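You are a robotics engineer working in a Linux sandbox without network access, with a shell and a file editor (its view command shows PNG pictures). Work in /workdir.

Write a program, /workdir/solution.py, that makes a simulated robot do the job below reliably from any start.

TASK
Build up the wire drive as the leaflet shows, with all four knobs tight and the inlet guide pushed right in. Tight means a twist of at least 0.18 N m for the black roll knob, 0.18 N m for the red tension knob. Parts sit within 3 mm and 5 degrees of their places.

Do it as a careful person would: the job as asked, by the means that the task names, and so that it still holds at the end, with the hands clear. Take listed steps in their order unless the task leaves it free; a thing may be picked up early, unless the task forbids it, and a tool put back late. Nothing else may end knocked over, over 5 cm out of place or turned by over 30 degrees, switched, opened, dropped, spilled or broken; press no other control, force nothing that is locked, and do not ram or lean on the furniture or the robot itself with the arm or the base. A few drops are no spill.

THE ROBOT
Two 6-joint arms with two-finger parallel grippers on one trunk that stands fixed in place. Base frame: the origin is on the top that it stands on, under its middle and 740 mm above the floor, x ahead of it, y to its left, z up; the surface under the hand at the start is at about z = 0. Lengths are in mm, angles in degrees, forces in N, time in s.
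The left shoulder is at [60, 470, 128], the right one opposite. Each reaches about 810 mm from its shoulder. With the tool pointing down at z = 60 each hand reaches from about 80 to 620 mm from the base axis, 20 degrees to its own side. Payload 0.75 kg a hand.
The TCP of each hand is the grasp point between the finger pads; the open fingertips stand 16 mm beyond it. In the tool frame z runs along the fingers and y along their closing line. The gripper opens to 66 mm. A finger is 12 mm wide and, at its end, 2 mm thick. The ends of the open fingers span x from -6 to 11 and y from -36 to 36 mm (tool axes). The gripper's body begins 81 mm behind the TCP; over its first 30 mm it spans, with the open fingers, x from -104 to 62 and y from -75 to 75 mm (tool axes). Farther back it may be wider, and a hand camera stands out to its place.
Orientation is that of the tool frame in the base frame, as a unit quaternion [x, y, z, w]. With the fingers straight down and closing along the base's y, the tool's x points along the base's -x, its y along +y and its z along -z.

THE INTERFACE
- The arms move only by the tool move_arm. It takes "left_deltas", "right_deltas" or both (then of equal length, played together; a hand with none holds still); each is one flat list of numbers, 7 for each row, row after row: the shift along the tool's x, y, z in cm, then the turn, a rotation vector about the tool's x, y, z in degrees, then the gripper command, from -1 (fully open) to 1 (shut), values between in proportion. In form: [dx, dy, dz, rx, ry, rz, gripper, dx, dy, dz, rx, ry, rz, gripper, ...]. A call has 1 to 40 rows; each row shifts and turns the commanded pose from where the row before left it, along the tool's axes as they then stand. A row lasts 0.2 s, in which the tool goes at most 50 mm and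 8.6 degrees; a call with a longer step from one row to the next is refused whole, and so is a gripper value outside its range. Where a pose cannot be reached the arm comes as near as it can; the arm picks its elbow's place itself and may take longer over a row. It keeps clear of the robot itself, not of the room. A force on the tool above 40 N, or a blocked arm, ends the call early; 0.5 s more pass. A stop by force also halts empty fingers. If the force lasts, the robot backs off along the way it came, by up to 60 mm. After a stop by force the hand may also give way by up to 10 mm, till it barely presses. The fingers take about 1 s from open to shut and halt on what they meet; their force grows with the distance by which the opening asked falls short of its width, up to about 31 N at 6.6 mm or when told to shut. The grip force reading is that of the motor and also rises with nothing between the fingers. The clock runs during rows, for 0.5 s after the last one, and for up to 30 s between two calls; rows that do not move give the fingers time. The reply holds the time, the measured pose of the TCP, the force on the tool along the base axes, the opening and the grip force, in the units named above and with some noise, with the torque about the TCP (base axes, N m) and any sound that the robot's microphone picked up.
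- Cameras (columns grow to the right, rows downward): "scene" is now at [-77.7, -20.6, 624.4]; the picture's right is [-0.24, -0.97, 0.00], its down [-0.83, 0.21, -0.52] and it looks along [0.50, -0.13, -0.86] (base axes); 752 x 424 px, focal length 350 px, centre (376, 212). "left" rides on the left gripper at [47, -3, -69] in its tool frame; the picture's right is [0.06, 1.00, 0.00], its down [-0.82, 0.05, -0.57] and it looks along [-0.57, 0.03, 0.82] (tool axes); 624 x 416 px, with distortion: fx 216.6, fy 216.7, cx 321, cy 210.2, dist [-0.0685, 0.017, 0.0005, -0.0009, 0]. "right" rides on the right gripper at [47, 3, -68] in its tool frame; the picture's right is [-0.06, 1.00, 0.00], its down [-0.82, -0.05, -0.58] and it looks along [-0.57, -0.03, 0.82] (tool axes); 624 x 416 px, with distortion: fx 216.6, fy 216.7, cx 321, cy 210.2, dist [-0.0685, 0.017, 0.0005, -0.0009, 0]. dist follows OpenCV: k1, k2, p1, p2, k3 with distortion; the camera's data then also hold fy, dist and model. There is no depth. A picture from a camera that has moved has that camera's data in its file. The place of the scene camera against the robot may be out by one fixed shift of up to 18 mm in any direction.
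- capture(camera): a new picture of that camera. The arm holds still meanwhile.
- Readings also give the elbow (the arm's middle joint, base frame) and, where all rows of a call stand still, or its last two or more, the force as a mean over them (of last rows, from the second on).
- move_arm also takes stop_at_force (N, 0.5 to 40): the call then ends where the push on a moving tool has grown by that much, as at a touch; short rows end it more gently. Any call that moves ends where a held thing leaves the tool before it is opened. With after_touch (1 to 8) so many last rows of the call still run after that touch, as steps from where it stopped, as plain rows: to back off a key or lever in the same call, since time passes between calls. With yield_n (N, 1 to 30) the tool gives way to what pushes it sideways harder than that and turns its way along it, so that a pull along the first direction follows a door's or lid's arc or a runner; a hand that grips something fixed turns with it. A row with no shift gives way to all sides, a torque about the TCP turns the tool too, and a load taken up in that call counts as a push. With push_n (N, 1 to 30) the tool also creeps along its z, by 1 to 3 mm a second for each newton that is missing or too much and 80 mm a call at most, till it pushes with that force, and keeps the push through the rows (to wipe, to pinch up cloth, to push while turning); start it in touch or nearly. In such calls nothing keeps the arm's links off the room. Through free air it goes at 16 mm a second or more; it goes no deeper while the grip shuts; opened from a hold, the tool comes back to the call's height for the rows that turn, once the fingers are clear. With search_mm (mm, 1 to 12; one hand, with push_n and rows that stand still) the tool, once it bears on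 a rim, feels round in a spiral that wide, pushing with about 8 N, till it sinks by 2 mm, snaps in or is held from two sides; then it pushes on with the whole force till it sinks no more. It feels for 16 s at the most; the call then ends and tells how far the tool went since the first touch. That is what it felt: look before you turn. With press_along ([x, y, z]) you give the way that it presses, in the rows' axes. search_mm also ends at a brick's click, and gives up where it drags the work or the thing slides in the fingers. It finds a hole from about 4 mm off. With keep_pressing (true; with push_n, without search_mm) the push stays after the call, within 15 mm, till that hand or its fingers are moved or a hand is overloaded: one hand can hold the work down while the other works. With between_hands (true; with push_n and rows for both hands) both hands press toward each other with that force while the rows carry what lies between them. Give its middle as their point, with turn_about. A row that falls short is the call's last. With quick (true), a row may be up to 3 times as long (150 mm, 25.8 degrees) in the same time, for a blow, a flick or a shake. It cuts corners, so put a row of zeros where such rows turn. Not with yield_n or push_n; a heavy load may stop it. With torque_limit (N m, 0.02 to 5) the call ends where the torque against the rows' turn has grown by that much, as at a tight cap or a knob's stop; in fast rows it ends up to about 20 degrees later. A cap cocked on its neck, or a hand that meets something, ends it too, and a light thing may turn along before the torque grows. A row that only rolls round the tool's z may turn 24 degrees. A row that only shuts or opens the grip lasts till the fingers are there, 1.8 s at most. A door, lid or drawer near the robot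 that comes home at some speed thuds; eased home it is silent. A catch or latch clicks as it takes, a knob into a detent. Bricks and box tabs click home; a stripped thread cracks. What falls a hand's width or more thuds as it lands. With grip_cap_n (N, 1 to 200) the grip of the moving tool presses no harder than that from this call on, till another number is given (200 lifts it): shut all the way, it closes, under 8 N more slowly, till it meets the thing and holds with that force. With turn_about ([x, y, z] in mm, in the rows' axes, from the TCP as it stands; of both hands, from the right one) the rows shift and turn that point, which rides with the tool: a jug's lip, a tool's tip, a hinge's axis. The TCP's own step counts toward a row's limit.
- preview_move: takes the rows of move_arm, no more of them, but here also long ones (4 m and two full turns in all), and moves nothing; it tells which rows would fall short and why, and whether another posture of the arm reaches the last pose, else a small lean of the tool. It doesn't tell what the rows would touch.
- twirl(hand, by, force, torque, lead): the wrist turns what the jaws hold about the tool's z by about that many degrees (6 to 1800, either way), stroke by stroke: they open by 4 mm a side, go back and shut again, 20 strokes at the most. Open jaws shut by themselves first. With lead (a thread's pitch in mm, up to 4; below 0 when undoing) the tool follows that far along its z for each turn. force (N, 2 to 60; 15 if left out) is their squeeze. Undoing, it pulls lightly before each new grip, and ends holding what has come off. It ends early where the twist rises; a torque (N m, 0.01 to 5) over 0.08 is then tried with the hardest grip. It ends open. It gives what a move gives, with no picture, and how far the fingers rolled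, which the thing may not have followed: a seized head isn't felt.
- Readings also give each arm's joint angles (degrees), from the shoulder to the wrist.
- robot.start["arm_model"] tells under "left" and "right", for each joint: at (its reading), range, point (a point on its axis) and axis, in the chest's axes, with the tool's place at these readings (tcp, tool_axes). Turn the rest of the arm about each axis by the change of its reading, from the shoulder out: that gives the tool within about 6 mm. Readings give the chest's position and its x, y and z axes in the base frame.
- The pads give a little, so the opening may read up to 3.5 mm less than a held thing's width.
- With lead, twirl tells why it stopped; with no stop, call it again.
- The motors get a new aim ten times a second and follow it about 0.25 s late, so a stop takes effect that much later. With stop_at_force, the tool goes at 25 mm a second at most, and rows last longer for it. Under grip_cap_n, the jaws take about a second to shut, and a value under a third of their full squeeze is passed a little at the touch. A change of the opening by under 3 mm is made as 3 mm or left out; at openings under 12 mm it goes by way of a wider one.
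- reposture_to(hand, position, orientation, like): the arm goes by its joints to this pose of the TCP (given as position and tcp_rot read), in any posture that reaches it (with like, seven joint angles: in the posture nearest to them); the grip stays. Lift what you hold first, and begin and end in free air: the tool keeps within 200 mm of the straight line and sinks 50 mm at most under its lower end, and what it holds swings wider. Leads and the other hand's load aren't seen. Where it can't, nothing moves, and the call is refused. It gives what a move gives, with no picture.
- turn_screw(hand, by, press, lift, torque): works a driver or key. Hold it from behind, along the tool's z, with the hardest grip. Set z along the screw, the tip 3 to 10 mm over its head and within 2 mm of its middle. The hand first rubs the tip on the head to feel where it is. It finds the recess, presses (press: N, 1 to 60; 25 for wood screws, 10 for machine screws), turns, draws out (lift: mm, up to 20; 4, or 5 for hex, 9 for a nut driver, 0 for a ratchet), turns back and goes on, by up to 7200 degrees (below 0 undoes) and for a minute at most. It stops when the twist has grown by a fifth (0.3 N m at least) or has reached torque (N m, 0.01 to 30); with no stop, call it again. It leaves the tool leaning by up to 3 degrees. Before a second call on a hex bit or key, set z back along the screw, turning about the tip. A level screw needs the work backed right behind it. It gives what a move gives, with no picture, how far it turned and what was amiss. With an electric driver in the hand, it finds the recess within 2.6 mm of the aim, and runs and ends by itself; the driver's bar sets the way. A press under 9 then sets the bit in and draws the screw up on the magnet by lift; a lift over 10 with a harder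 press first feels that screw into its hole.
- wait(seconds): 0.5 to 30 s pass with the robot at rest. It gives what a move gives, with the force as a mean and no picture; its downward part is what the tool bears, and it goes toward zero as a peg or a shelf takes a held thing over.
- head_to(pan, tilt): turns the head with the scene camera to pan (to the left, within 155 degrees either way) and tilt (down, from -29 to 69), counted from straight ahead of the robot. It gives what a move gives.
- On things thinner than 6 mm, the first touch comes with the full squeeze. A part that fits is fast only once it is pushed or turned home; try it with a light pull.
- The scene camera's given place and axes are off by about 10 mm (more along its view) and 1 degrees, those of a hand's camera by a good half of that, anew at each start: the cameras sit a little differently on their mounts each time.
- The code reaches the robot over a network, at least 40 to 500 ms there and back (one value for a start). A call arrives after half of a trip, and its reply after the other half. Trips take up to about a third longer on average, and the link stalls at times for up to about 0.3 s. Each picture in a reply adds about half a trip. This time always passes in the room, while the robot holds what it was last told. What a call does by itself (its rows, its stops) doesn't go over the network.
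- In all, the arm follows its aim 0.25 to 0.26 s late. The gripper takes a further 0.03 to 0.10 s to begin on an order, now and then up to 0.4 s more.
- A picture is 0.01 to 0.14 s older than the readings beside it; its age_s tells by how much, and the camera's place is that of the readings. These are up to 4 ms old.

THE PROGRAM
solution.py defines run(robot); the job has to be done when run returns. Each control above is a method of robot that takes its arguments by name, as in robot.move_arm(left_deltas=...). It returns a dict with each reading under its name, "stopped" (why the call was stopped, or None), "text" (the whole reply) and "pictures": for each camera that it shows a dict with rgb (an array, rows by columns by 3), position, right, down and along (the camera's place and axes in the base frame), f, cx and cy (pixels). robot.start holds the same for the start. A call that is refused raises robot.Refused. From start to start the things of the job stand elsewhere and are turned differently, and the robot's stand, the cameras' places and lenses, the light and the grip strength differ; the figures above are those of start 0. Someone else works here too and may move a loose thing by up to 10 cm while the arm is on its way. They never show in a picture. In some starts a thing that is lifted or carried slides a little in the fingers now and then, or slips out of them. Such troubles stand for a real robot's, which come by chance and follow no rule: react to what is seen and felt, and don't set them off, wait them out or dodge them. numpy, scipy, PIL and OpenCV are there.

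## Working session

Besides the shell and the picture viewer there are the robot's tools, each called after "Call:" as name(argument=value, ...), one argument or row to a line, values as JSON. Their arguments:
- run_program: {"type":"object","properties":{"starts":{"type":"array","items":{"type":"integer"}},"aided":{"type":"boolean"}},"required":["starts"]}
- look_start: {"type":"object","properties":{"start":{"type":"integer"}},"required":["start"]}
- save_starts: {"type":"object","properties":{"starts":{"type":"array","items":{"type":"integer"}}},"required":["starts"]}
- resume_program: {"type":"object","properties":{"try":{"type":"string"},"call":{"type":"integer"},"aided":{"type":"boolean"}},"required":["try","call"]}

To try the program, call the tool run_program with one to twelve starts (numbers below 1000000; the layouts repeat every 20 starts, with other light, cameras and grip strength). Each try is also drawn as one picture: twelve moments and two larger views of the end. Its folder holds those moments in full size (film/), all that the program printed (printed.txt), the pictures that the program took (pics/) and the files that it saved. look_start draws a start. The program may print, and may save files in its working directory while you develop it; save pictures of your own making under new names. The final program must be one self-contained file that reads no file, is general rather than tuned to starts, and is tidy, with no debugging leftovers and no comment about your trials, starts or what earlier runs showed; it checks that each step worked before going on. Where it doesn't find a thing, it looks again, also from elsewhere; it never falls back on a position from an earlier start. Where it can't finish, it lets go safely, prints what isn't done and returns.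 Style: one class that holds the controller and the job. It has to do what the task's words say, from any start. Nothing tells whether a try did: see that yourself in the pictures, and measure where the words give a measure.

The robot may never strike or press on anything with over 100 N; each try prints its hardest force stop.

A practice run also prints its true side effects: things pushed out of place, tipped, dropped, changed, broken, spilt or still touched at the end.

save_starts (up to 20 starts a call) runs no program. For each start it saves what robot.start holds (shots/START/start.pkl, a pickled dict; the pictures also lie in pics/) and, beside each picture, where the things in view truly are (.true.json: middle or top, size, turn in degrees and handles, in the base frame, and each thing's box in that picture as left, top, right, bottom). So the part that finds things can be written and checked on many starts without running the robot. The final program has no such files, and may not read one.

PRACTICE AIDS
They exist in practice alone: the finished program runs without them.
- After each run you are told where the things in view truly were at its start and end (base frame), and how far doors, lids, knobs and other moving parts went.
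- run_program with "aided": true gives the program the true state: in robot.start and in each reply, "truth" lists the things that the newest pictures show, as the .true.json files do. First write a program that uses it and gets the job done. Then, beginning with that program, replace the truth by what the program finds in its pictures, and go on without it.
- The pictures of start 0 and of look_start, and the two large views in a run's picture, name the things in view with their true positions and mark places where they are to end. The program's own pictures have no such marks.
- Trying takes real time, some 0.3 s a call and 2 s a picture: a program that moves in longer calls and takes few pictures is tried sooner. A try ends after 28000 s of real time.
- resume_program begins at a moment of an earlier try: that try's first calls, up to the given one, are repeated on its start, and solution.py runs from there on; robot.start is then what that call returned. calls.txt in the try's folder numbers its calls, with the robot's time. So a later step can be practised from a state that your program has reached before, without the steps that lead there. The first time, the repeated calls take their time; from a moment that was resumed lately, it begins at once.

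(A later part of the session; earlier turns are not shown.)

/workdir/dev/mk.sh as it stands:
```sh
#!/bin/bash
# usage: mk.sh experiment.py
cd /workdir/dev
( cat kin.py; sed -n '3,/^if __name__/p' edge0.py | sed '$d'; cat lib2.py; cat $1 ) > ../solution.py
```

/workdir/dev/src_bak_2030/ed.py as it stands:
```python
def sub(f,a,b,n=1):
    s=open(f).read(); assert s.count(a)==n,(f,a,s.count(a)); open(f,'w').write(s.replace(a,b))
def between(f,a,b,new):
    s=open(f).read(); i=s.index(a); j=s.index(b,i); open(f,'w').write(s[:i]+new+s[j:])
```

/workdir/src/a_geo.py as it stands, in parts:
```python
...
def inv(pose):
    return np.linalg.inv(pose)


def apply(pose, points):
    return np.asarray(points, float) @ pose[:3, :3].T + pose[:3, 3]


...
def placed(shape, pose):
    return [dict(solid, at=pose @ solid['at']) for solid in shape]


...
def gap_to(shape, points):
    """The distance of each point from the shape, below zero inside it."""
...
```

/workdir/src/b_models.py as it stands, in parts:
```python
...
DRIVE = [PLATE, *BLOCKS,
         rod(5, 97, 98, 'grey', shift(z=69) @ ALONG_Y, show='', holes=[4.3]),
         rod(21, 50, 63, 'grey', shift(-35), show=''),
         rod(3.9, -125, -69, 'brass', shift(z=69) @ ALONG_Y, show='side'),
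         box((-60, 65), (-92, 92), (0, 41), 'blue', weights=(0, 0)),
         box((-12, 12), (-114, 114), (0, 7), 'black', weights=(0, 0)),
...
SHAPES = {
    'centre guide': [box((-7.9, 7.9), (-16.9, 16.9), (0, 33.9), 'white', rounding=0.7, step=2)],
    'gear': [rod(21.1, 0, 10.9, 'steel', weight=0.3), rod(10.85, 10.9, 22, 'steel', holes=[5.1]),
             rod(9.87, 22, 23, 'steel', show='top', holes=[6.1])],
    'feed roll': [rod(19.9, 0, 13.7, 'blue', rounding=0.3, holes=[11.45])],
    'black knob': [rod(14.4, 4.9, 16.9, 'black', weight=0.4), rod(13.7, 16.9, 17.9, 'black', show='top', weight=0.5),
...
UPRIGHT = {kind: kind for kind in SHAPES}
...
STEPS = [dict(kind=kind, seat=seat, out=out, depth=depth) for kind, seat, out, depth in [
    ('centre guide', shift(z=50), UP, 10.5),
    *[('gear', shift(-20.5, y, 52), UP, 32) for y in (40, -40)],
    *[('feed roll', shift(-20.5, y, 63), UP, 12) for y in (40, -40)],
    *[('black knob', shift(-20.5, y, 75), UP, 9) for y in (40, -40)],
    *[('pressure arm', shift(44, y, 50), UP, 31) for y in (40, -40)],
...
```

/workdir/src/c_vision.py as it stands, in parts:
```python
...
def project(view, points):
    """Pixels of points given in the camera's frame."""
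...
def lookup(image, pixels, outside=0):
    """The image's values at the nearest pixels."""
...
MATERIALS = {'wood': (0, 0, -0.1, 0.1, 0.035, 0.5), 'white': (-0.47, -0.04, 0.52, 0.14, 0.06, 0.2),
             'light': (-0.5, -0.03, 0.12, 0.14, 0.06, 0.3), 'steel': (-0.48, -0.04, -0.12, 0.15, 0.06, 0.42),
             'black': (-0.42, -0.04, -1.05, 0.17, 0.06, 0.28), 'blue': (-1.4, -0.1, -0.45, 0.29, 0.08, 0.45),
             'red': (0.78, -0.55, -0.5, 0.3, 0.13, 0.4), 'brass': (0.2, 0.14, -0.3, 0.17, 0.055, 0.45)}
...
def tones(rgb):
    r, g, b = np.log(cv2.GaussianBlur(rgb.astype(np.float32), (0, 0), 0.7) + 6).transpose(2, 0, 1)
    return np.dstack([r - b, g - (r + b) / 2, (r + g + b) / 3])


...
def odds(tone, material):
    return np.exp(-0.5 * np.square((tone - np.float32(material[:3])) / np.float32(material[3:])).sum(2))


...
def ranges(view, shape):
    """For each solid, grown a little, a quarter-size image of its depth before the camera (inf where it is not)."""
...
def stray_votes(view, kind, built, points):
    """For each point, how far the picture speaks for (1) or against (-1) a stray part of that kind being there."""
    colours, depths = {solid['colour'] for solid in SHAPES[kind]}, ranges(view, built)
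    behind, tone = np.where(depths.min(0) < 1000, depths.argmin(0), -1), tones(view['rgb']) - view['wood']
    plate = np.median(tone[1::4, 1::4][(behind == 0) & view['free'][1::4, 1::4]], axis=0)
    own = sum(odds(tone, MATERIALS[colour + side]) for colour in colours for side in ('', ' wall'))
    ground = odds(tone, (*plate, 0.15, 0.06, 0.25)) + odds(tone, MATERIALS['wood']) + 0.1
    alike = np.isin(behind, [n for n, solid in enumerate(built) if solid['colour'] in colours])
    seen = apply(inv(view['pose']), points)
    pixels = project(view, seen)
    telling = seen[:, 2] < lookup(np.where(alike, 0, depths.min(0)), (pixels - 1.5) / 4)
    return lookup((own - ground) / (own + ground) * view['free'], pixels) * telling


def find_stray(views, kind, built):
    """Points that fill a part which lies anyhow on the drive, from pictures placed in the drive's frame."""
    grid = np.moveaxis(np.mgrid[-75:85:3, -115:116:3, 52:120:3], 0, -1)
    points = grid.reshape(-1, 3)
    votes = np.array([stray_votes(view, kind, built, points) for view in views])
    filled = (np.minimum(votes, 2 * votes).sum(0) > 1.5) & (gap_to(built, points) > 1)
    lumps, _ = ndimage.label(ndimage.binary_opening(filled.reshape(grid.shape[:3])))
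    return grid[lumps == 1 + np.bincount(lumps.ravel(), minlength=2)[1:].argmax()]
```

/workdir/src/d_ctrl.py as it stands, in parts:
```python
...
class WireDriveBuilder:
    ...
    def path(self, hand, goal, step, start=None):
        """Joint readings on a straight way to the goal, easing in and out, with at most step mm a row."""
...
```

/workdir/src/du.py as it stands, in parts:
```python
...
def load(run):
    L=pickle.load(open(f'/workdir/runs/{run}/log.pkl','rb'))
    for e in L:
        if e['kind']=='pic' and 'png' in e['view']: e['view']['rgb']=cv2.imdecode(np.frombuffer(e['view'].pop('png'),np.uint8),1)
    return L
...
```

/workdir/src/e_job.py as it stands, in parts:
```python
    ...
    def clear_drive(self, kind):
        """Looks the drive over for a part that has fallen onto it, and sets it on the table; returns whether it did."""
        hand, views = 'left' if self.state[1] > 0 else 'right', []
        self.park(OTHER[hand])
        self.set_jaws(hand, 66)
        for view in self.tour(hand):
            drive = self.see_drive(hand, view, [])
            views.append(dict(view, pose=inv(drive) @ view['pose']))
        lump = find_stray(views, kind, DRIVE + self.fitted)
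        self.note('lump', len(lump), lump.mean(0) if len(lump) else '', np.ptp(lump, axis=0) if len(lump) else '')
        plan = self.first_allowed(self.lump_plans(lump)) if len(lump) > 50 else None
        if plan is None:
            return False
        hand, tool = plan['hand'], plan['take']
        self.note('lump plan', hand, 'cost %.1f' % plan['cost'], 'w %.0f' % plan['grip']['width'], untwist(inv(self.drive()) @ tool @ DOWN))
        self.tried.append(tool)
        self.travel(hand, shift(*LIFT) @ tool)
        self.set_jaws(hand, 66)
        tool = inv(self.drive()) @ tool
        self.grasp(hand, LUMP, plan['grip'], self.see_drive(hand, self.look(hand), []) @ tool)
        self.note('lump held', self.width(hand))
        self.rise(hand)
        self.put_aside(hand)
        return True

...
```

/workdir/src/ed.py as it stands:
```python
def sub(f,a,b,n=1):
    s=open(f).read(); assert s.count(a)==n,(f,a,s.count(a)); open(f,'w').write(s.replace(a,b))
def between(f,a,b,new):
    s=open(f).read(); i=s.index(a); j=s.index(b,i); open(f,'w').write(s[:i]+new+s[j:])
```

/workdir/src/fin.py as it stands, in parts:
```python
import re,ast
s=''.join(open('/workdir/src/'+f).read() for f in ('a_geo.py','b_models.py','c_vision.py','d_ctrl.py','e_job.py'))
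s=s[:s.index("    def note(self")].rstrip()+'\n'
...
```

View /workdir/v/a.png

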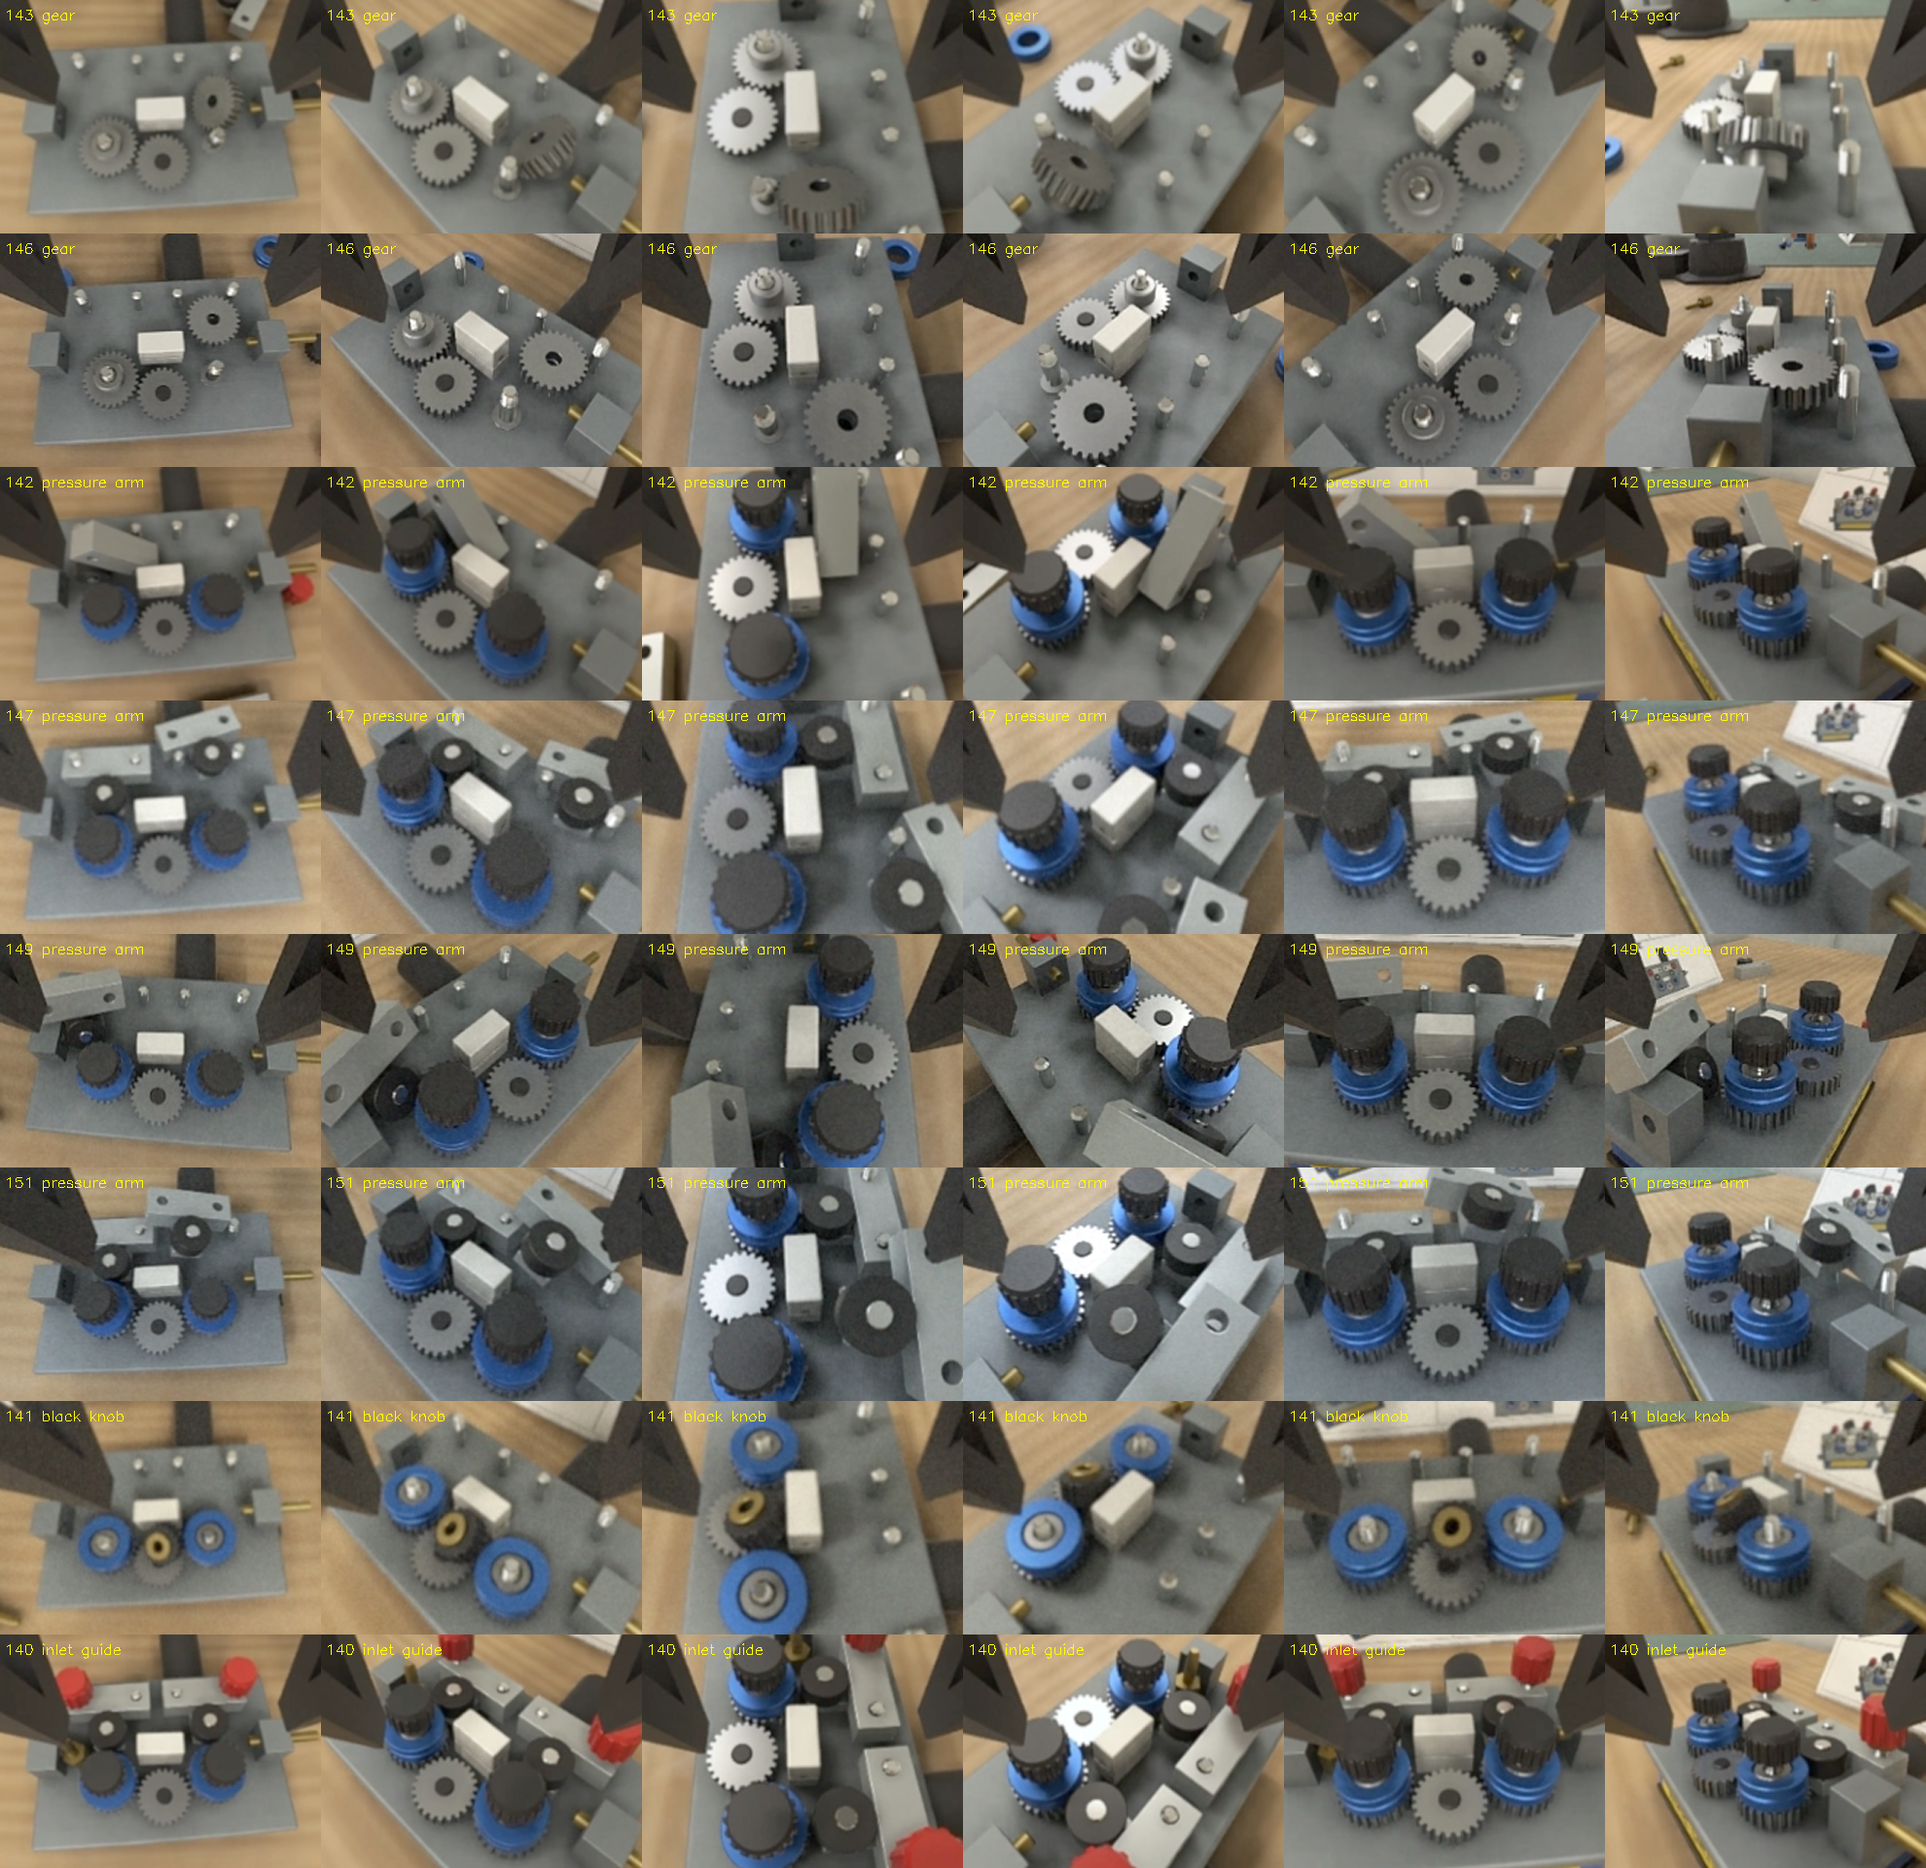

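```bash
cd /workdir/src; cat > /tmp/h.py <<'E'
import sys,time; sys.path.insert(0,'/workdir/src')
from du import *
C=pickle.load(open('/tmp/cases.pkl','rb'))
TR=[(-2,-45,66),(23,-44,62),(20,44,75),(61,-36,64),(19,67,77),(43,-25,90),(-22,-3,79),(4,67,75),None,None,(-37,-67,65),(-37,58,68),(-29,64,69),(55,-89,58),(27,68,86),(25,-2,59),(26,20,69)]
grid_=np.moveaxis(np.mgrid[-75:95:3, -115:116:3, 52:120:3], 0, -1); points=grid_.reshape(-1,3)
pre=[]
for (r,n,kind,nf,V),t in zip(C,TR):
    built=DRIVE+sum((placed(SHAPES[s['kind']],s['seat']) for s in STEPS[:nf]),[]); W=[]
    for v in V:
        d=ranges(v,built); behind=np.where(d.min(0)<1000,d.argmin(0),-1); tone=tones(v['rgb'])-v['wood']; seen=apply(inv(v['pose']),points); px=project(v,seen)
        plate=np.median(tone[1::4,1::4][(behind==0)&v['free'][1::4,1::4]],0)
        g=cv2.GaussianBlur(tone[...,2],(0,0),.7); busy=cv2.GaussianBlur(np.hypot(cv2.Sobel(g,-1,1,0),cv2.Sobel(g,-1,0,1))/8,(0,0),3)
        W.append(dict(tone=np.float32(lookup(tone,px)),busy=np.float32(lookup(busy,px)),ok=lookup(v['free'],px)&(seen[:,2]<lookup(d.min(0),(px-1.5)/4)),behind=np.int8(lookup(behind,(px-1.5)/4)),plate=plate))
    pre.append(dict(r=r,kind=kind,W=W,gap=gap_to(built,points),cols=np.array([s['colour'] for s in built]+['wood']),t=t)); print(r,kind,np.round(np.mean([w['plate'] for w in W],0),2))
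pickle.dump((grid_,pre),open('/tmp/pre.pkl','wb'))
E
python /tmp/h.py; cat > /tmp/h2.py <<'E'
import sys,time; sys.path.insert(0,'/workdir/src')
from du import *
G,pre=pickle.load(open('/tmp/pre.pkl','rb'))
def od(t,m): return np.exp(-.5*np.square((t-np.float32(m[:3]))/np.float32(m[3:])).sum(1))
def test(name,cols,sl=.25,dl=0,veto=2,thr=1.5,gap=1,base=.1,busy=False):
    out=[]
    for c in pre:
        cs=cols.get(c['kind'],{s['colour'] for s in SHAPES[c['kind']]}); V=[]
        for w in c['W']:
            t=w['tone']; own=sum(od(t,MATERIALS[k+s]) for k in cs for s in ('',' wall'))
            g=od(t,(*(w['plate']+[0,0,dl]),.15,.06,sl))+od(t,MATERIALS['wood'])+base
            v=(own-g)/(own+g)*w['ok']*~np.isin(c['cols'][w['behind']],list(cs))
            if busy and c['kind']=='gear': v=np.clip(w['busy']/busy-1,-1,1)*w['ok']*(w['behind']==0)
            V.append(v)
        V=np.array(V); S=np.minimum(V,veto*V).sum(0); f=(S>thr)&(c['gap']>gap)
        L,_=ndimage.label(ndimage.binary_opening(f.reshape(G.shape[:3]))); k=1+np.bincount(L.ravel(),S-thr,minlength=2)[1:].argmax(); P=G[L==k]
        out.append('%5d/%-3s'%(len(P),'-' if c['t'] is None or not len(P) else '%d'%np.hypot(*(P.mean(0)-c['t']+[3,3,0])[:2])))
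    print('%-14s'%name,*out,flush=True)
print(' '*14,*['%-9s'%(c['r'][-3:]+c['kind'][:5]) for c in pre])
A={'pressure arm':{'black'},'black knob':{'black','brass'},'red knob':{'red','brass'}}
test('base',{})
test('A',A)
test('A sl.35',A,.35,-.1)
test('A sl.35 v1',A,.35,-.1,1,2.5)
test('A sl.3 v1',A,.3,-.05,1,3,busy=.02)
test('A v1 t3.5',A,.25,0,1,3.5,busy=.03)
test('A v1.3 t2',A,.35,-.15,1.3,2,3,.05,busy=.025)
test('A v1 t2',A,.4,-.1,1,1.5,2,.03,busy=.015)
E
python /tmp/h2.py
```

```text
036_start143 gear [-0.55 -0.04 -0.22]
036_start146 gear [-0.57 -0.03 -0.08]
036_start142 pressure arm [-0.57 -0.03 -0.29]
036_start147 pressure arm [-0.55 -0.04 -0.4 ]
036_start149 pressure arm [-0.59 -0.04 -0.36]
036_start151 pressure arm [-0.53 -0.03 -0.43]
036_start141 black knob [-0.56 -0.04 -0.39]
036_start140 inlet guide [-0.55 -0.04 -0.17]
036_start142 pressure arm [-0.57 -0.03 -0.27]
036_start149 pressure arm [-0.6  -0.04 -0.35]
036_start140 feed roll [-0.56 -0.04 -0.11]
036_start145 feed roll [-0.6  -0.05 -0.31]
036_start145 feed roll [-0.6  -0.05 -0.3 ]
036_start149 feed roll [-0.6  -0.04 -0.34]
036_start150 red knob [-0.58 -0.05 -0.27]
036_start149 centre guide [-0.6  -0.04 -0.3 ]
036_start150 centre guide [-0.6  -0.04 -0.2 ]
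               143gear   146gear   142press  147press  149press  151press  141black  140inlet  142press  149press  140feed   145feed   145feed   149feed   150red k  149centr  150centr 
base            5960/14   3498/17   1065/16   5684/21   1755/19   7108/4      51/9       0/-     236/-     159/-     779/4     647/2     778/3     326/5     579/3     869/2     564/2  
A               5960/14   3498/17    138/59    575/15     38/8    1665/18    426/2       0/-      47/-       0/-     779/4     647/2     778/3     326/5     579/3     869/2     564/2  
A sl.35         2796/18    400/10     17/48    408/16     35/8     546/12    380/2       0/-       0/-       0/-     716/4     604/2     692/3     308/5     579/3     804/2     518/3  
A sl.35 v1       109/40      7/59      0/-     395/17     32/8     627/11    358/2       0/-       0/-       0/-     726/3     703/3     798/3     168/15    574/3     886/2     545/2  
A sl.3 v1       2753/16   5588/13      0/-     422/16     16/9     827/13    332/2       0/-       0/-       0/-     605/4     599/2     683/3     113/16    541/3     852/2     515/2  
A v1 t3.5       1167/13   1592/3       0/-     450/17      7/10    970/14    298/2       0/-       0/-       0/-     499/4     489/2     550/2      71/16    516/3     821/2     486/2  
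A v1.3 t2       2689/13   5918/11      7/45    469/16     63/7     808/11    475/2       0/-       0/-       0/-     979/2     845/3     940/3     397/5     636/3     948/2     663/2  
A v1 t2        15552/39  19334/27     48/47    679/14    138/8    1658/16    554/2      32/3       7/-       7/-    1335/2    1130/3    1223/4     713/3     783/3    1023/1     697/2  
```

```bash
cd /workdir/src; sed -i '/^test(/d' /tmp/h2.py; cat >> /tmp/h2.py <<'E'
for bz in (.035,.045,.055):
    test('b%.3f'%bz,A,.4,-.1,1.5,1.5,1.5,.05,busy=bz)
    test('b%.3f'%bz,A,.4,-.1,1.0,2,1.5,.04,busy=bz)
test('x',A,.35,-.1,1.5,1.2,2,.05,busy=.04)
test('x',A,.35,-.1,2,1.2,2,.03,busy=.04)
test('x',A,.4,-.1,2,1,2,.02,busy=.04)
E
python /tmp/h2.py
```

```text
               143gear   146gear   142press  147press  149press  151press  141black  140inlet  142press  149press  140feed   145feed   145feed   149feed   150red k  149centr  150centr 
b0.035          1647/12   3175/4      35/46    499/15     65/7     818/11    482/2       7/5       0/-       0/-    1018/3     889/3     990/3     493/4     666/3     905/2     592/2  
b0.035          1494/13   2726/3       7/45    550/15     81/7     944/11    508/2       0/-       0/-       0/-    1108/2     996/3    1069/3     487/4     692/3     963/2     626/2  
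b0.045           859/11   1398/5      35/46    499/15     65/7     818/11    482/2       7/5       0/-       0/-    1018/3     889/3     990/3     493/4     666/3     905/2     592/2  
b0.045           849/11   1218/3       7/45    550/15     81/7     944/11    508/2       0/-       0/-       0/-    1108/2     996/3    1069/3     487/4     692/3     963/2     626/2  
b0.055           176/13    231/3      35/46    499/15     65/7     818/11    482/2       7/5       0/-       0/-    1018/3     889/3     990/3     493/4     666/3     905/2     592/2  
b0.055           182/13    714/2       7/45    550/15     81/7     944/11    508/2       0/-       0/-       0/-    1108/2     996/3    1069/3     487/4     692/3     963/2     626/2  
x               1303/11   2643/5      48/47    628/15    103/8    1683/17    518/2      20/4      22/-      12/-    1097/3     953/3    1051/3     556/4     677/3     962/2     669/2  
x               1159/11   2139/5      51/47    547/15    101/8    1526/18    501/2       7/5      22/-      12/-    1130/2     900/3    1017/3     519/4     682/3     898/2     635/2  
x               1258/11   2348/5      58/46    528/16    170/11   1472/18    512/2      17/5      22/-      12/-    1190/2     946/3    1054/4     591/4     718/3     877/2     598/2  
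```

```bash
cd /workdir/src; python - <<'E'
from ed import *
sub('c_vision.py','''    colours, depths = {solid['colour'] for solid in SHAPES[kind]}, ranges(view, built)
''','''    colours = {solid['colour'] for name in SHAPES if UPRIGHT[name] == kind for solid in SHAPES[name]} - {'light'}
    depths = ranges(view, built)
''')
sub('c_vision.py',"odds(tone, (*plate, 0.15, 0.06, 0.25)) + odds(tone, MATERIALS['wood']) + 0.1","odds(tone, (*plate - [0, 0, 0.1], 0.15, 0.06, 0.4)) + odds(tone, MATERIALS['wood']) + 0.05")
sub('c_vision.py',"np.minimum(votes, 2 * votes).sum(0) > 1.5) & (gap_to(built, points) > 1)","np.minimum(votes, 1.5 * votes).sum(0) > 1.5) & (gap_to(built, points) > 1.5)")
sub('c_vision.py',"np.mgrid[-75:85:3","np.mgrid[-75:95:3")
sub('e_job.py',"if len(lump) > 50 else","if len(lump) > 40 else")
E
cd ../runs; p(){ awk -v a=$2 -v b=$3 '{ if (match($0,/#[0-9]+/)) n=substr($0,RSTART+1,RLENGTH-1)+0; if (n>=a && n<=b) print }' $1/printed.txt | grep -v "drive .* share" | cut -c1-${4:-210}; echo; }; p 036_start141 93 112 330; p 036_start144 29 36 330; p 036_start148 66 78 330
```

```text
  #93 lump 110 [17.43  0.04 60.7 ] [12 27 15]
  #93 lump plan right cost 7.1 w 23 [ 24.03   0.5   72.     0.    -0.   180.  ]
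  #94 at grasp [ 0.28  0.03  1.32 -0.08 -0.05 -0.14]
black knob: the fingers did not get hold of the part
  #94 SETBACK
  #95 survey set() [('pressur', 152.0, -176.0, 0.93), ('pressur', 565.0, -312.0, 0.85), ('inlet g', 272.0, 161.0, 0.86), ('black k', 347.0, -185.0, 0.78), ('red kno', 275.0, -246.0, 0.77), ('red kno', 373.0, -240.0, 0.77), ('black k', 458.0, 557.0, 0.52), ('black k', 443.0, -571.0, 0.46)]
  #95 plan right black knob leaning by 90 about 0 cost 0.3 STAGE tilt 37 [ 338.39 -187.68   21.49] [ 202.02 -104.29   23.89]
  #96 loose [('black knob leaning by 90 about 0', array([ 351.91, -187.09,   -0.5 ]), 5, 0.36)]
  #97 survey set() [('pressur', 152.0, -176.0, 0.93), ('pressur', 565.0, -312.0, 0.84), ('inlet g', 272.0, 161.0, 0.86), ('black k', 347.0, -185.0, 0.78), ('red kno', 275.0, -245.0, 0.77), ('red kno', 373.0, -240.0, 0.76), ('black k', 458.0, 557.0, 0.52), ('black k', 454.0, -559.0, 0.44)]
  #97 plan right black knob leaning by 90 about 0 cost 0.3 STAGE tilt 36 [ 343.86 -185.98   25.71] [ 260.87 -169.97   19.41]
  #98 loose [('black knob', array([ 351.28, -186.95,    0.21]), 0, 0.75)]
  #98 plan right black knob cost 5.0 STAGE tilt 0 [ 351.28 -186.95   24.71] [220.   -0.   24.5]
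  #99 loose [('black knob', array([ 350.62, -186.72,    0.41]), 0, 0.65)]
  #99 at grasp [ 0.56  0.43  0.59 -0.18  0.19  0.51]
  #100 held black knob share 0.69 [-0.14 -0.25 -0.4   0.1   0.02  0.07] w 28.1
  #100 set down [221.51  -0.82  -0.45  -0.54  -0.63  30.4 ] [-0.3, 0.8, 2.1]
  #101 loose [('black knob', array([221.82,   0.04,  -0.02]), 30, 0.7)]
  #101 plan left black knob cost 0.0 fit tilt 0 [221.82   0.04  24.48] [317.57  36.99  98.5 ]
  #102 loose [('black knob', array([221.83,  -0.81,   0.26]), 0, 0.76)]
  #102 at grasp [-0.12 -0.25  0.23 -0.25  0.22  0.04]
  #103 held black knob share 0.66 [ 0.26 -0.02  0.23 -0.08 -0.12 -0.  ] w 28.7
  #104 held black knob share 0.69 [-0.06 -0.02  0.09 -0.11 -0.09 -0.  ] w 28.7
  #105 held black knob share 0.75 [ 0.06 -0.02 -0.07  0.03 -0.08 -0.  ] w 28.7
  #105 lined [ 0.08 -0.02 14.19 -0.2   0.07  0.01] 0.1
  #106 held black knob share 0.71 [ 0.35 -0.05 -0.14 -0.   -0.12 -0.  ] w 28.5
  #106 pressed [-0.32 -0.04  8.36 -0.12  0.02  0.05] [0.3, 0.0, 8.0]
  #106 pulled 0.2 [0.5, -1.9, -7.0]
  #106 == STEP black knob [-20.5 -40.   75. ] t=1030
  #106 plan left black knob leaning by 90 about 0 cost 0.8 STAGE tilt 39 [449.74 564.73  20.4 ] [402.36 145.57  23.26]
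  #107 loose []
  #108 survey set() [('pressur', 151.0, -176.0, 0.92), ('pressur', 566.0, -312.0, 0.83), ('inlet g', 272.0, 161.0, 0.86), ('red kno', 373.0, -240.0, 0.77), ('red kno', 275.0, -246.0, 0.77), ('black k', 444.0, -555.0, 0.51), ('black k', 460.0, 559.0, 0.42)]
  #108 plan right black knob leaning by 90 about 0 cost 1.0 STAGE tilt 40 [ 434.19 -562.14   20.62] [ 295.1  -180.     23.26]
  #109 loose []
  #110 survey {'black knob'} [('pressur', 151.0, -176.0, 0.92), ('pressur', 566.0, -312.0, 0.85), ('inlet g', 272.0, 161.0, 0.86), ('red kno', 275.0, -246.0, 0.77), ('red kno', 373.0, -240.0, 0.77), ('black k', 465.0, 560.0, 0.45), ('black k', 450.0, -546.0, 0.45)]
  #111 survey left 400 330 {'black knob'} 7
  #112 survey left 430 120 {'black knob'} 7

  #29 loose [('gear', array([216.46, -42.06,  -0.21]), 0, 0.88)]
  #29 at grasp [-0.22 -0.06  0.63  0.14  0.08 -0.12]
  #30 held gear share 0.73 [-0.04  0.16  0.14 -0.1   0.19  0.11] w 20.7
INJECTED gear [-11.  65. 133.] c121
gear: dropped
  #30 SETBACK
  #31 survey set() [('pressur', 387.0, -435.0, 0.85), ('pressur', 160.0, -255.0, 0.79), ('inlet g', 213.0, 149.0, 0.83), ('black k', 264.0, -232.0, 0.77), ('red kno', 222.0, -380.0, 0.76), ('gear le', 436.0, 2.0, 0.71), ('black k', 367.0, -281.0, 0.7), ('feed ro', 368.0, 124.0, 0.59), ('red kno', 249.0, -131.0, 0.58), ('feed ro'
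  #31 plan left gear leaning by 90 about 0 cost 9.8 STAGE tilt 30 [441.87   3.98  32.13] [238.21  62.18  32.76]
  #32 loose [('gear', array([443.93,  -2.73,  -0.68]), 0, 0.71)]
  #32 plan right gear cost 2.9 fit tilt 12 [443.83  -2.73  29.7 ] [317.47 -59.18  81.27]
  #33 loose [('gear', array([443.97,  -2.41,  -0.25]), 0, 0.77)]
  #33 at grasp [-0.23  0.09  0.27 -0.27 -0.06 -0.07]
  #34 held gear share 0.75 [ 0.64  0.13 -0.88 -0.18 -0.21  0.1 ] w 21.4
  #35 held gear share 0.72 [ 0.08  0.   -0.02 -0.03 -0.23  0.02] w 21.4
  #36 held gear share 0.52 [  3.55   0.09  -1.16   0.29 -16.54  -0.07] w 21.4
gear: the part sits badly in the fingers
  #36 SETBACK

  #66 loose [('black knob', array([221.08,  -1.9 ,   0.08]), 0, 0.83)]
  #66 at grasp [-0.77  0.4   2.04 -0.09 -0.03  0.26]
  #67 held black knob share 0.60 [ 0.42  0.09  0.21 -0.03 -0.04  0.02] w 28.8
INJECTED black knob [-38.  23. 128.] c360
black knob: dropped
  #67 SETBACK
  #68 survey set() [('pressur', 415.0, -271.0, 0.88), ('pressur', 427.0, -102.0, 0.59), ('red kno', 191.0, -237.0, 0.76), ('black k', 364.0, -157.0, 0.74), ('inlet g', 276.0, 192.0, 0.71), ('red kno', 250.0, -87.0, 0.66), ('black k', 0.0, -355.0, 0.56), ('black k', 448.0, -566.0, 0.48)]
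  #68 plan right black knob leaning by 90 about 0 cost 2.2 STAGE tilt 37 [ 356.03 -162.11   21.69] [ 280.87 -144.44   23.89]
  #69 loose [('black knob', array([ 367.63, -158.86,    0.11]), 0, 0.53)]
  #69 plan right black knob cost 6.5 STAGE tilt 0 [ 367.63 -158.86   24.61] [220.   -0.   24.5]
  #70 loose [('black knob', array([ 367.15, -160.46,    0.02]), 0, 0.8)]
  #70 at grasp [-0.56  0.    0.24 -0.06 -0.39 -0.33]
  #71 held black knob share 0.58 [ 0.14 -0.03  0.74  0.12 -0.02 -0.  ] w 28.1
  #71 set down [219.71   1.29   2.17  -0.11   0.53  29.33] [-2.0, -5.8, 0.2]
  #72 loose [('black knob', array([220.16,   1.29,   0.21]), 0, 0.73)]
  #72 plan left black knob cost 0.0 fit tilt 0 [220.16   1.29  24.71] [318.54  46.23  97.2 ]
  #73 loose [('black knob', array([220.11,  -0.08,   0.14]), 0, 0.7)]
  #73 at grasp [ 0.13  0.39  1.21 -0.6  -0.12  0.18]
  #74 held black knob share 0.67 [ 0.31  0.05  0.25 -0.03 -0.06 -0.  ] w 28.1
  #75 held black knob share 0.71 [-0.21  0.09  0.16  0.11  0.01  0.01] w 28.1
  #76 held black knob share 0.71 [-0.04  0.04  0.05  0.11 -0.03 -0.  ] w 28.1
  #76 lined [-0.93 -0.64 11.04 -0.18  0.14 -0.03] 1.1
  #76 lined [-0.16 -0.16 12.31  0.08  0.19 -0.03] 0.2
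  #77 held black knob share 0.74 [-0.08 -0.04 -0.03  0.18 -0.02 -0.  ] w 28.1
  #77 pressed [-0.79  0.17  9.   -0.16  0.42 -0.06] [-2.8, 3.6, 5.1]
  #77 pulled 0.2 [-0.7, 1.6, -9.0]
  #77 == STEP black knob [-20.5 -40.   75. ] t=796
  #77 plan right black knob leaning by 90 about 0 cost 1.2 STAGE tilt 43 [ 442.56 -569.85   25.03] [ 280.87 -149.97   19.41]
  #78 loose []
  #78 no plan
```

```bash
cd /workdir/runs; p(){ awk -v a=$2 -v b=$3 '{ if (match($0,/#[0-9]+/)) n=substr($0,RSTART+1,RLENGTH-1)+0; if (n>=a && n<=b) print }' $1/printed.txt | grep -v "drive .* share" | cut -c1-${4:-210}; echo; }; p 036_start149 163 186 260; p 036_start142 136 148; p 036_start142 186 190;  p 036_start149 242 254
```

```text
  #163 survey left 430 120 {'black knob'} 8
  #164 survey left 220 60 set() 8
  #164 plan left black knob leaning by 180 about 0 cost 0.1 STAGE tilt 38 [221.53 144.13  20.68] [202.71 110.1   22.08]
  #165 loose [('black knob leaning by 180 about 0', array([222.63, 140.32,  -0.1 ]), 0, 0.6)]
  #165 at grasp [-0.14 -0.46  0.13 -0.18  0.13  0.16]
  #166 held black knob leaning by 180 about 0 share 0.67 [ 0.09  0.04  0.65 -0.03 -0.06  0.03] w 28.9
  #166 set down [198.46  91.58  13.36 -69.6  -53.98 -86.27] [-0.1, -0.5, 4.1]
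  #167 plan right black knob leaning by 90 about 0 cost 0.6 STAGE tilt 30 [ 250.93 -255.31   22.75] [ 379.38 -125.57   23.26]
  #168 loose [('black knob leaning by 90 about 0', array([ 252.76, -263.32,   -0.62]), -89, 0.44)]
  #169 survey set() [('pressur', 202.0, -118.0, 0.93), ('pressur', 558.0, -247.0, 0.9), ('red kno', 164.0, -211.0, 0.83), ('black k', 254.0, -263.0, 0.83), ('red kno', 305.0, -120.0, 0.82), ('inlet g', 292.0, 207.0, 0.76), ('black k', 206.0, 101.0, 0.69), ('bl
  #169 plan right black knob leaning by 90 about 0 cost 0.7 STAGE tilt 36 [ 252.16 -259.8    25.83] [ 380.87 -129.97   19.41]
  #170 loose [('black knob', array([ 251.45, -262.33,    0.37]), 0, 0.86)]
  #170 plan right black knob cost 5.0 STAGE tilt 0 [ 251.45 -262.33   24.87] [220.   -0.   24.5]
  #171 loose [('black knob', array([ 251.36, -262.96,    0.58]), 0, 0.76)]
  #171 at grasp [-0.41  0.19 -0.36 -0.2  -0.32  0.04]
  #172 held black knob share 0.63 [-0.39  0.06  0.18 -0.03 -0.03  0.  ] w 28.1
  #172 set down [221.32   0.47   0.85  -0.22  -0.21  30.11] [1.3, 2.3, 10.5]
  #173 loose [('black knob', array([221.58,   1.28,   0.39]), 30, 0.65)]
  #173 plan left black knob cost 0.0 fit tilt 0 [221.58   1.28  24.89] [321.02  86.08  99.08]
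  #174 loose []
  #174 plan right black knob cost 5.1 STAGE tilt 0 [188.76 -43.29  23.54] [221.7    2.94  23.5 ]
  #175 loose [('black knob', array([185.14, -43.3 ,   0.24]), 0, 0.69)]
  #175 at grasp [ 0.09  0.01 -0.07 -0.45  0.19 -0.01]
  #176 held black knob share 0.63 [ 0.43 -0.05 -0.24  0.04 -0.02 -0.04] w 28.9
  #176 set down [220.1   -0.89   0.65  -0.11  -0.31  59.82] [-2.2, -5.9, 7.0]
  #177 loose [('black knob', array([220.16,  -0.96,   0.31]), 0, 0.63)]
  #177 plan left black knob cost 0.0 fit tilt 0 [220.16  -0.96  24.81] [321.02  86.08  99.08]
  #178 loose [('black knob', array([220.39,   0.12,   0.49]), 0, 0.68)]
  #178 at grasp [ 0.38  0.43 -0.36  0.23 -0.13  0.03]
  #179 held black knob share 0.73 [-0.22  0.14  0.15 -0.25  0.04  0.  ] w 28.9
  #180 held black knob share 0.70 [ 0.04 -0.03 -0.13 -0.12  0.01  0.  ] w 28.9
  #181 held black knob share 0.71 [ 0.06 -0.01 -0.11  0.    0.07 -0.  ] w 28.9
  #181 lined [-0.27  1.41 10.95  0.29  0.1  -0.39] 1.4
  #181 lined [-0.31 -0.21 10.94 -0.1   0.24 -0.14] 0.4
  #182 held black knob share 0.72 [ 0.25 -0.06 -0.18 -0.01 -0.05  0.  ] w 28.9
  #182 pressed [-0.68  0.32  8.67 -0.34  0.72 -0.28] [1.8, -2.9, 7.2]
  #182 pulled 0.1 [0.5, -0.3, -7.8]
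  #182 == STEP black knob [-20.5 -40.   75. ] t=1740
  #183 survey set() [('pressur', 202.0, -118.0, 0.93), ('pressur', 558.0, -248.0, 0.9), ('red kno', 164.0, -211.0, 0.83), ('red kno', 305.0, -120.0, 0.82), ('inlet g', 292.0, 207.0, 0.79), ('black k', 206.0, 101.0, 0.71), ('black k', 421.0, 541.0, 0.59), ('bla
  #183 plan left black knob leaning by 90 about 0 cost 0.1 STAGE tilt 31 [428.44 536.61  23.36] [462.36 105.57  23.26]
  #184 loose []
  #184 plan left black knob leaning by 90 about 0 cost 1.3 STAGE tilt 32 [203.96  92.67  22.22] [462.36 105.57  23.26]
  #185 loose [('black knob leaning by 90 about 0', array([206.51, 103.48,  -0.9 ]), -105, 0.61)]
  #185 at grasp [ 0.02  0.52  1.01  0.12  0.17 -0.35]
  #186 held black knob leaning by 90 about 0 share 0.51 [-1.15  0.04  0.28  0.62  0.14 -2.19] w 28.4
  #186 set down [457.76  86.98  12.24 -70.58 -52.58 -83.94] [-0.6, 1.8, 7.6]

  #136 lump 3517 [19.61 32.54 83.32] [ 63 114  66]
  #136 lump plan right cost 12.5 w 45 [ 25.99  47.65 101.23  12.56  -7.25 119.49]
  #137 at grasp [ 1.37 -1.35 -0.22 -0.04 -0.12  0.22]
  #137 lump held 22.5
  #138 held lump share 0.00 [-0. -0.  0. -0. -0. -0.] w 21.9
    [c640 t=1318] row 4 (right hand): the force on the tool changed by as much as was asked; the commanded pose now lies on the row's line, as far along as the tool got
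  #138 set down [291.73  66.44   4.5   -0.99   0.9   60.39] [-0.5, 0.2, -1.4]
  #140 survey {'pressure arm'} [('pressur', 234.0, -149.0, 0.88), ('inlet g', 207.0, 87.0, 0.88), ('red kno', 165.0, -289.0, 0.77), ('pressur', 295.0, 67.0, 0.41), ('red kno', 332.0, -232.0, 0.64)]
  #141 survey left 400 330 {'pressure arm'} 5
  #142 survey left 430 120 {'pressure arm'} 5
  #143 survey left 220 60 {'pressure arm'} 5
  #144 survey left 130 200 {'pressure arm'} 5
  #145 survey right 400 330 {'pressure arm'} 5
  #146 survey right 430 120 {'pressure arm'} 5
  #147 survey right 220 60 {'pressure arm'} 5
  #148 survey right 130 200 {'pressure arm'} 5

  #186 held pressure arm share 0.92 [ 0.04 -0.02 -0.06  0.05  0.07 -0.02] w 23.7
  #186 lined [ 0.06 -1.14 33.03 -0.35 -0.11  0.51] 1.2
  #186 lined [-0.31 -0.27 30.58 -0.16 -0.11 -0.17] 0.4
    [c845 t=1797] the right: [-1.1, 0.0, -0.6]
  #187 held pressure arm share 0.70 [ 0.32 -0.21 -0.79 -0.32 -0.14  0.41] w 23.7
  #187 pressed [-0.2  -0.04  0.45  0.31 -0.87 -0.9 ] [7.1, -1.0, 10.2]
  #188 seated 2.2 share 0.74
  #188 == STEP pressure arm [ 44. -40.  50.] t=1805
  #188 plan left pressure arm leaning by 90 about 0 cost 6.8 STAGE tilt 17 [301.12  63.91  51.09] [309.31  80.    51.06]
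  #189 loose []
  #190 survey {'pressure arm'} [('inlet g', 208.0, 88.0, 0.88), ('red kno', 165.0, -289.0, 0.77), ('pressur', 295.0, 67.0, 0.39), ('red kno', 332.0, -232.0, 0.65)]

  #242 lump 1243 [35.65 53.08 93.37] [48 69 63]
  #242 lump plan left cost 4.1 w 25 [ 35.63  49.14 108.19  -0.    -0.   -60.  ]
  #243 at grasp [ 0.53  0.32  0.22 -0.04  0.1  -0.2 ]
  #243 lump held 21.6
  #244 held lump share 0.00 [-0. -0. -0. -0.  0. -0.] w 21.6
  #244 set down [420.66 200.83   2.97   0.01  -0.24  -0.49] [0.3, 0.9, 9.4]
  #246 survey {'pressure arm'} [('pressur', 558.0, -247.0, 0.9), ('red kno', 164.0, -211.0, 0.83), ('red kno', 305.0, -120.0, 0.81), ('inlet g', 292.0, 207.0, 0.8)]
  #247 survey left 400 330 {'pressure arm'} 4
  #248 survey left 430 120 {'pressure arm'} 4
  #249 survey left 220 60 {'pressure arm'} 4
  #250 survey left 130 200 {'pressure arm'} 4
  #251 survey right 400 330 {'pressure arm'} 4
  #252 survey right 430 120 {'pressure arm'} 4
  #253 survey right 220 60 {'pressure arm'} 4
  #254 survey right 130 200 {'pressure arm'} 4
```

```bash
cd /workdir/src; ls; wc -l *.py; cat mk.sh; cat e6.py; cat fin.py
```

```text
a_geo.py
b_models.py
c_vision.py
col.py
core.py
d_ctrl.py
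dev.py
du.py
e2.py
e3.py
e4.py
e5.py
e6.py
e7.py
e8.py
e_job.py
ed.py
er.py
fin.py
final.py
lay.py
mk.sh
pm.py
pr.sh
res.py
rx.py
sb.sh
sh.py
t.py
t10.py
t11.py
t12.py
t13.py
t14.py
t2.py
t3.py
t4.py
t5.py
t6.py
t7.py
t8.py
t9.py
x1.txt
   267 a_geo.py
   209 b_models.py
   316 c_vision.py
    28 col.py
  1873 core.py
   375 d_ctrl.py
    59 dev.py
   109 du.py
    22 e2.py
    26 e3.py
    34 e4.py
    12 e5.py
     1 e6.py
    19 e7.py
    19 e8.py
   707 e_job.py
     4 ed.py
    14 er.py
     9 fin.py
  1707 final.py
    27 lay.py
    28 pm.py
     5 res.py
     7 rx.py
     3 sh.py
    24 t.py
    11 t10.py
    16 t11.py
    11 t12.py
     6 t13.py
    24 t14.py
    21 t2.py
    12 t3.py
    10 t4.py
    14 t5.py
    16 t6.py
    16 t7.py
    29 t8.py
     8 t9.py
  6098 total
#!/bin/bash
cd /workdir/src
cat a_geo.py b_models.py c_vision.py d_ctrl.py e_job.py > core.py
( cat core.py dev.py $1 ) > ../solution.py
python -m py_compile ../solution.py
def experiment(b): b.build()
import re,ast
s=''.join(open('/workdir/src/'+f).read() for f in ('a_geo.py','b_models.py','c_vision.py','d_ctrl.py','e_job.py'))
s=s[:s.index("    def note(self")].rstrip()+'\n'
s=''.join(l for l in s.splitlines(True) if 'self.note(' not in l)
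s+='\n\ndef run(robot):\n    WireDriveBuilder(robot).build()\n'
ast.parse(s)
for i,l in enumerate(s.split('\n')):
    if len(l)>120 or l!=l.rstrip(): print('LONG',i+1,l)
open('/workdir/src/final.py','w').write(s); print(len(s.split('\n')),'lines')
```

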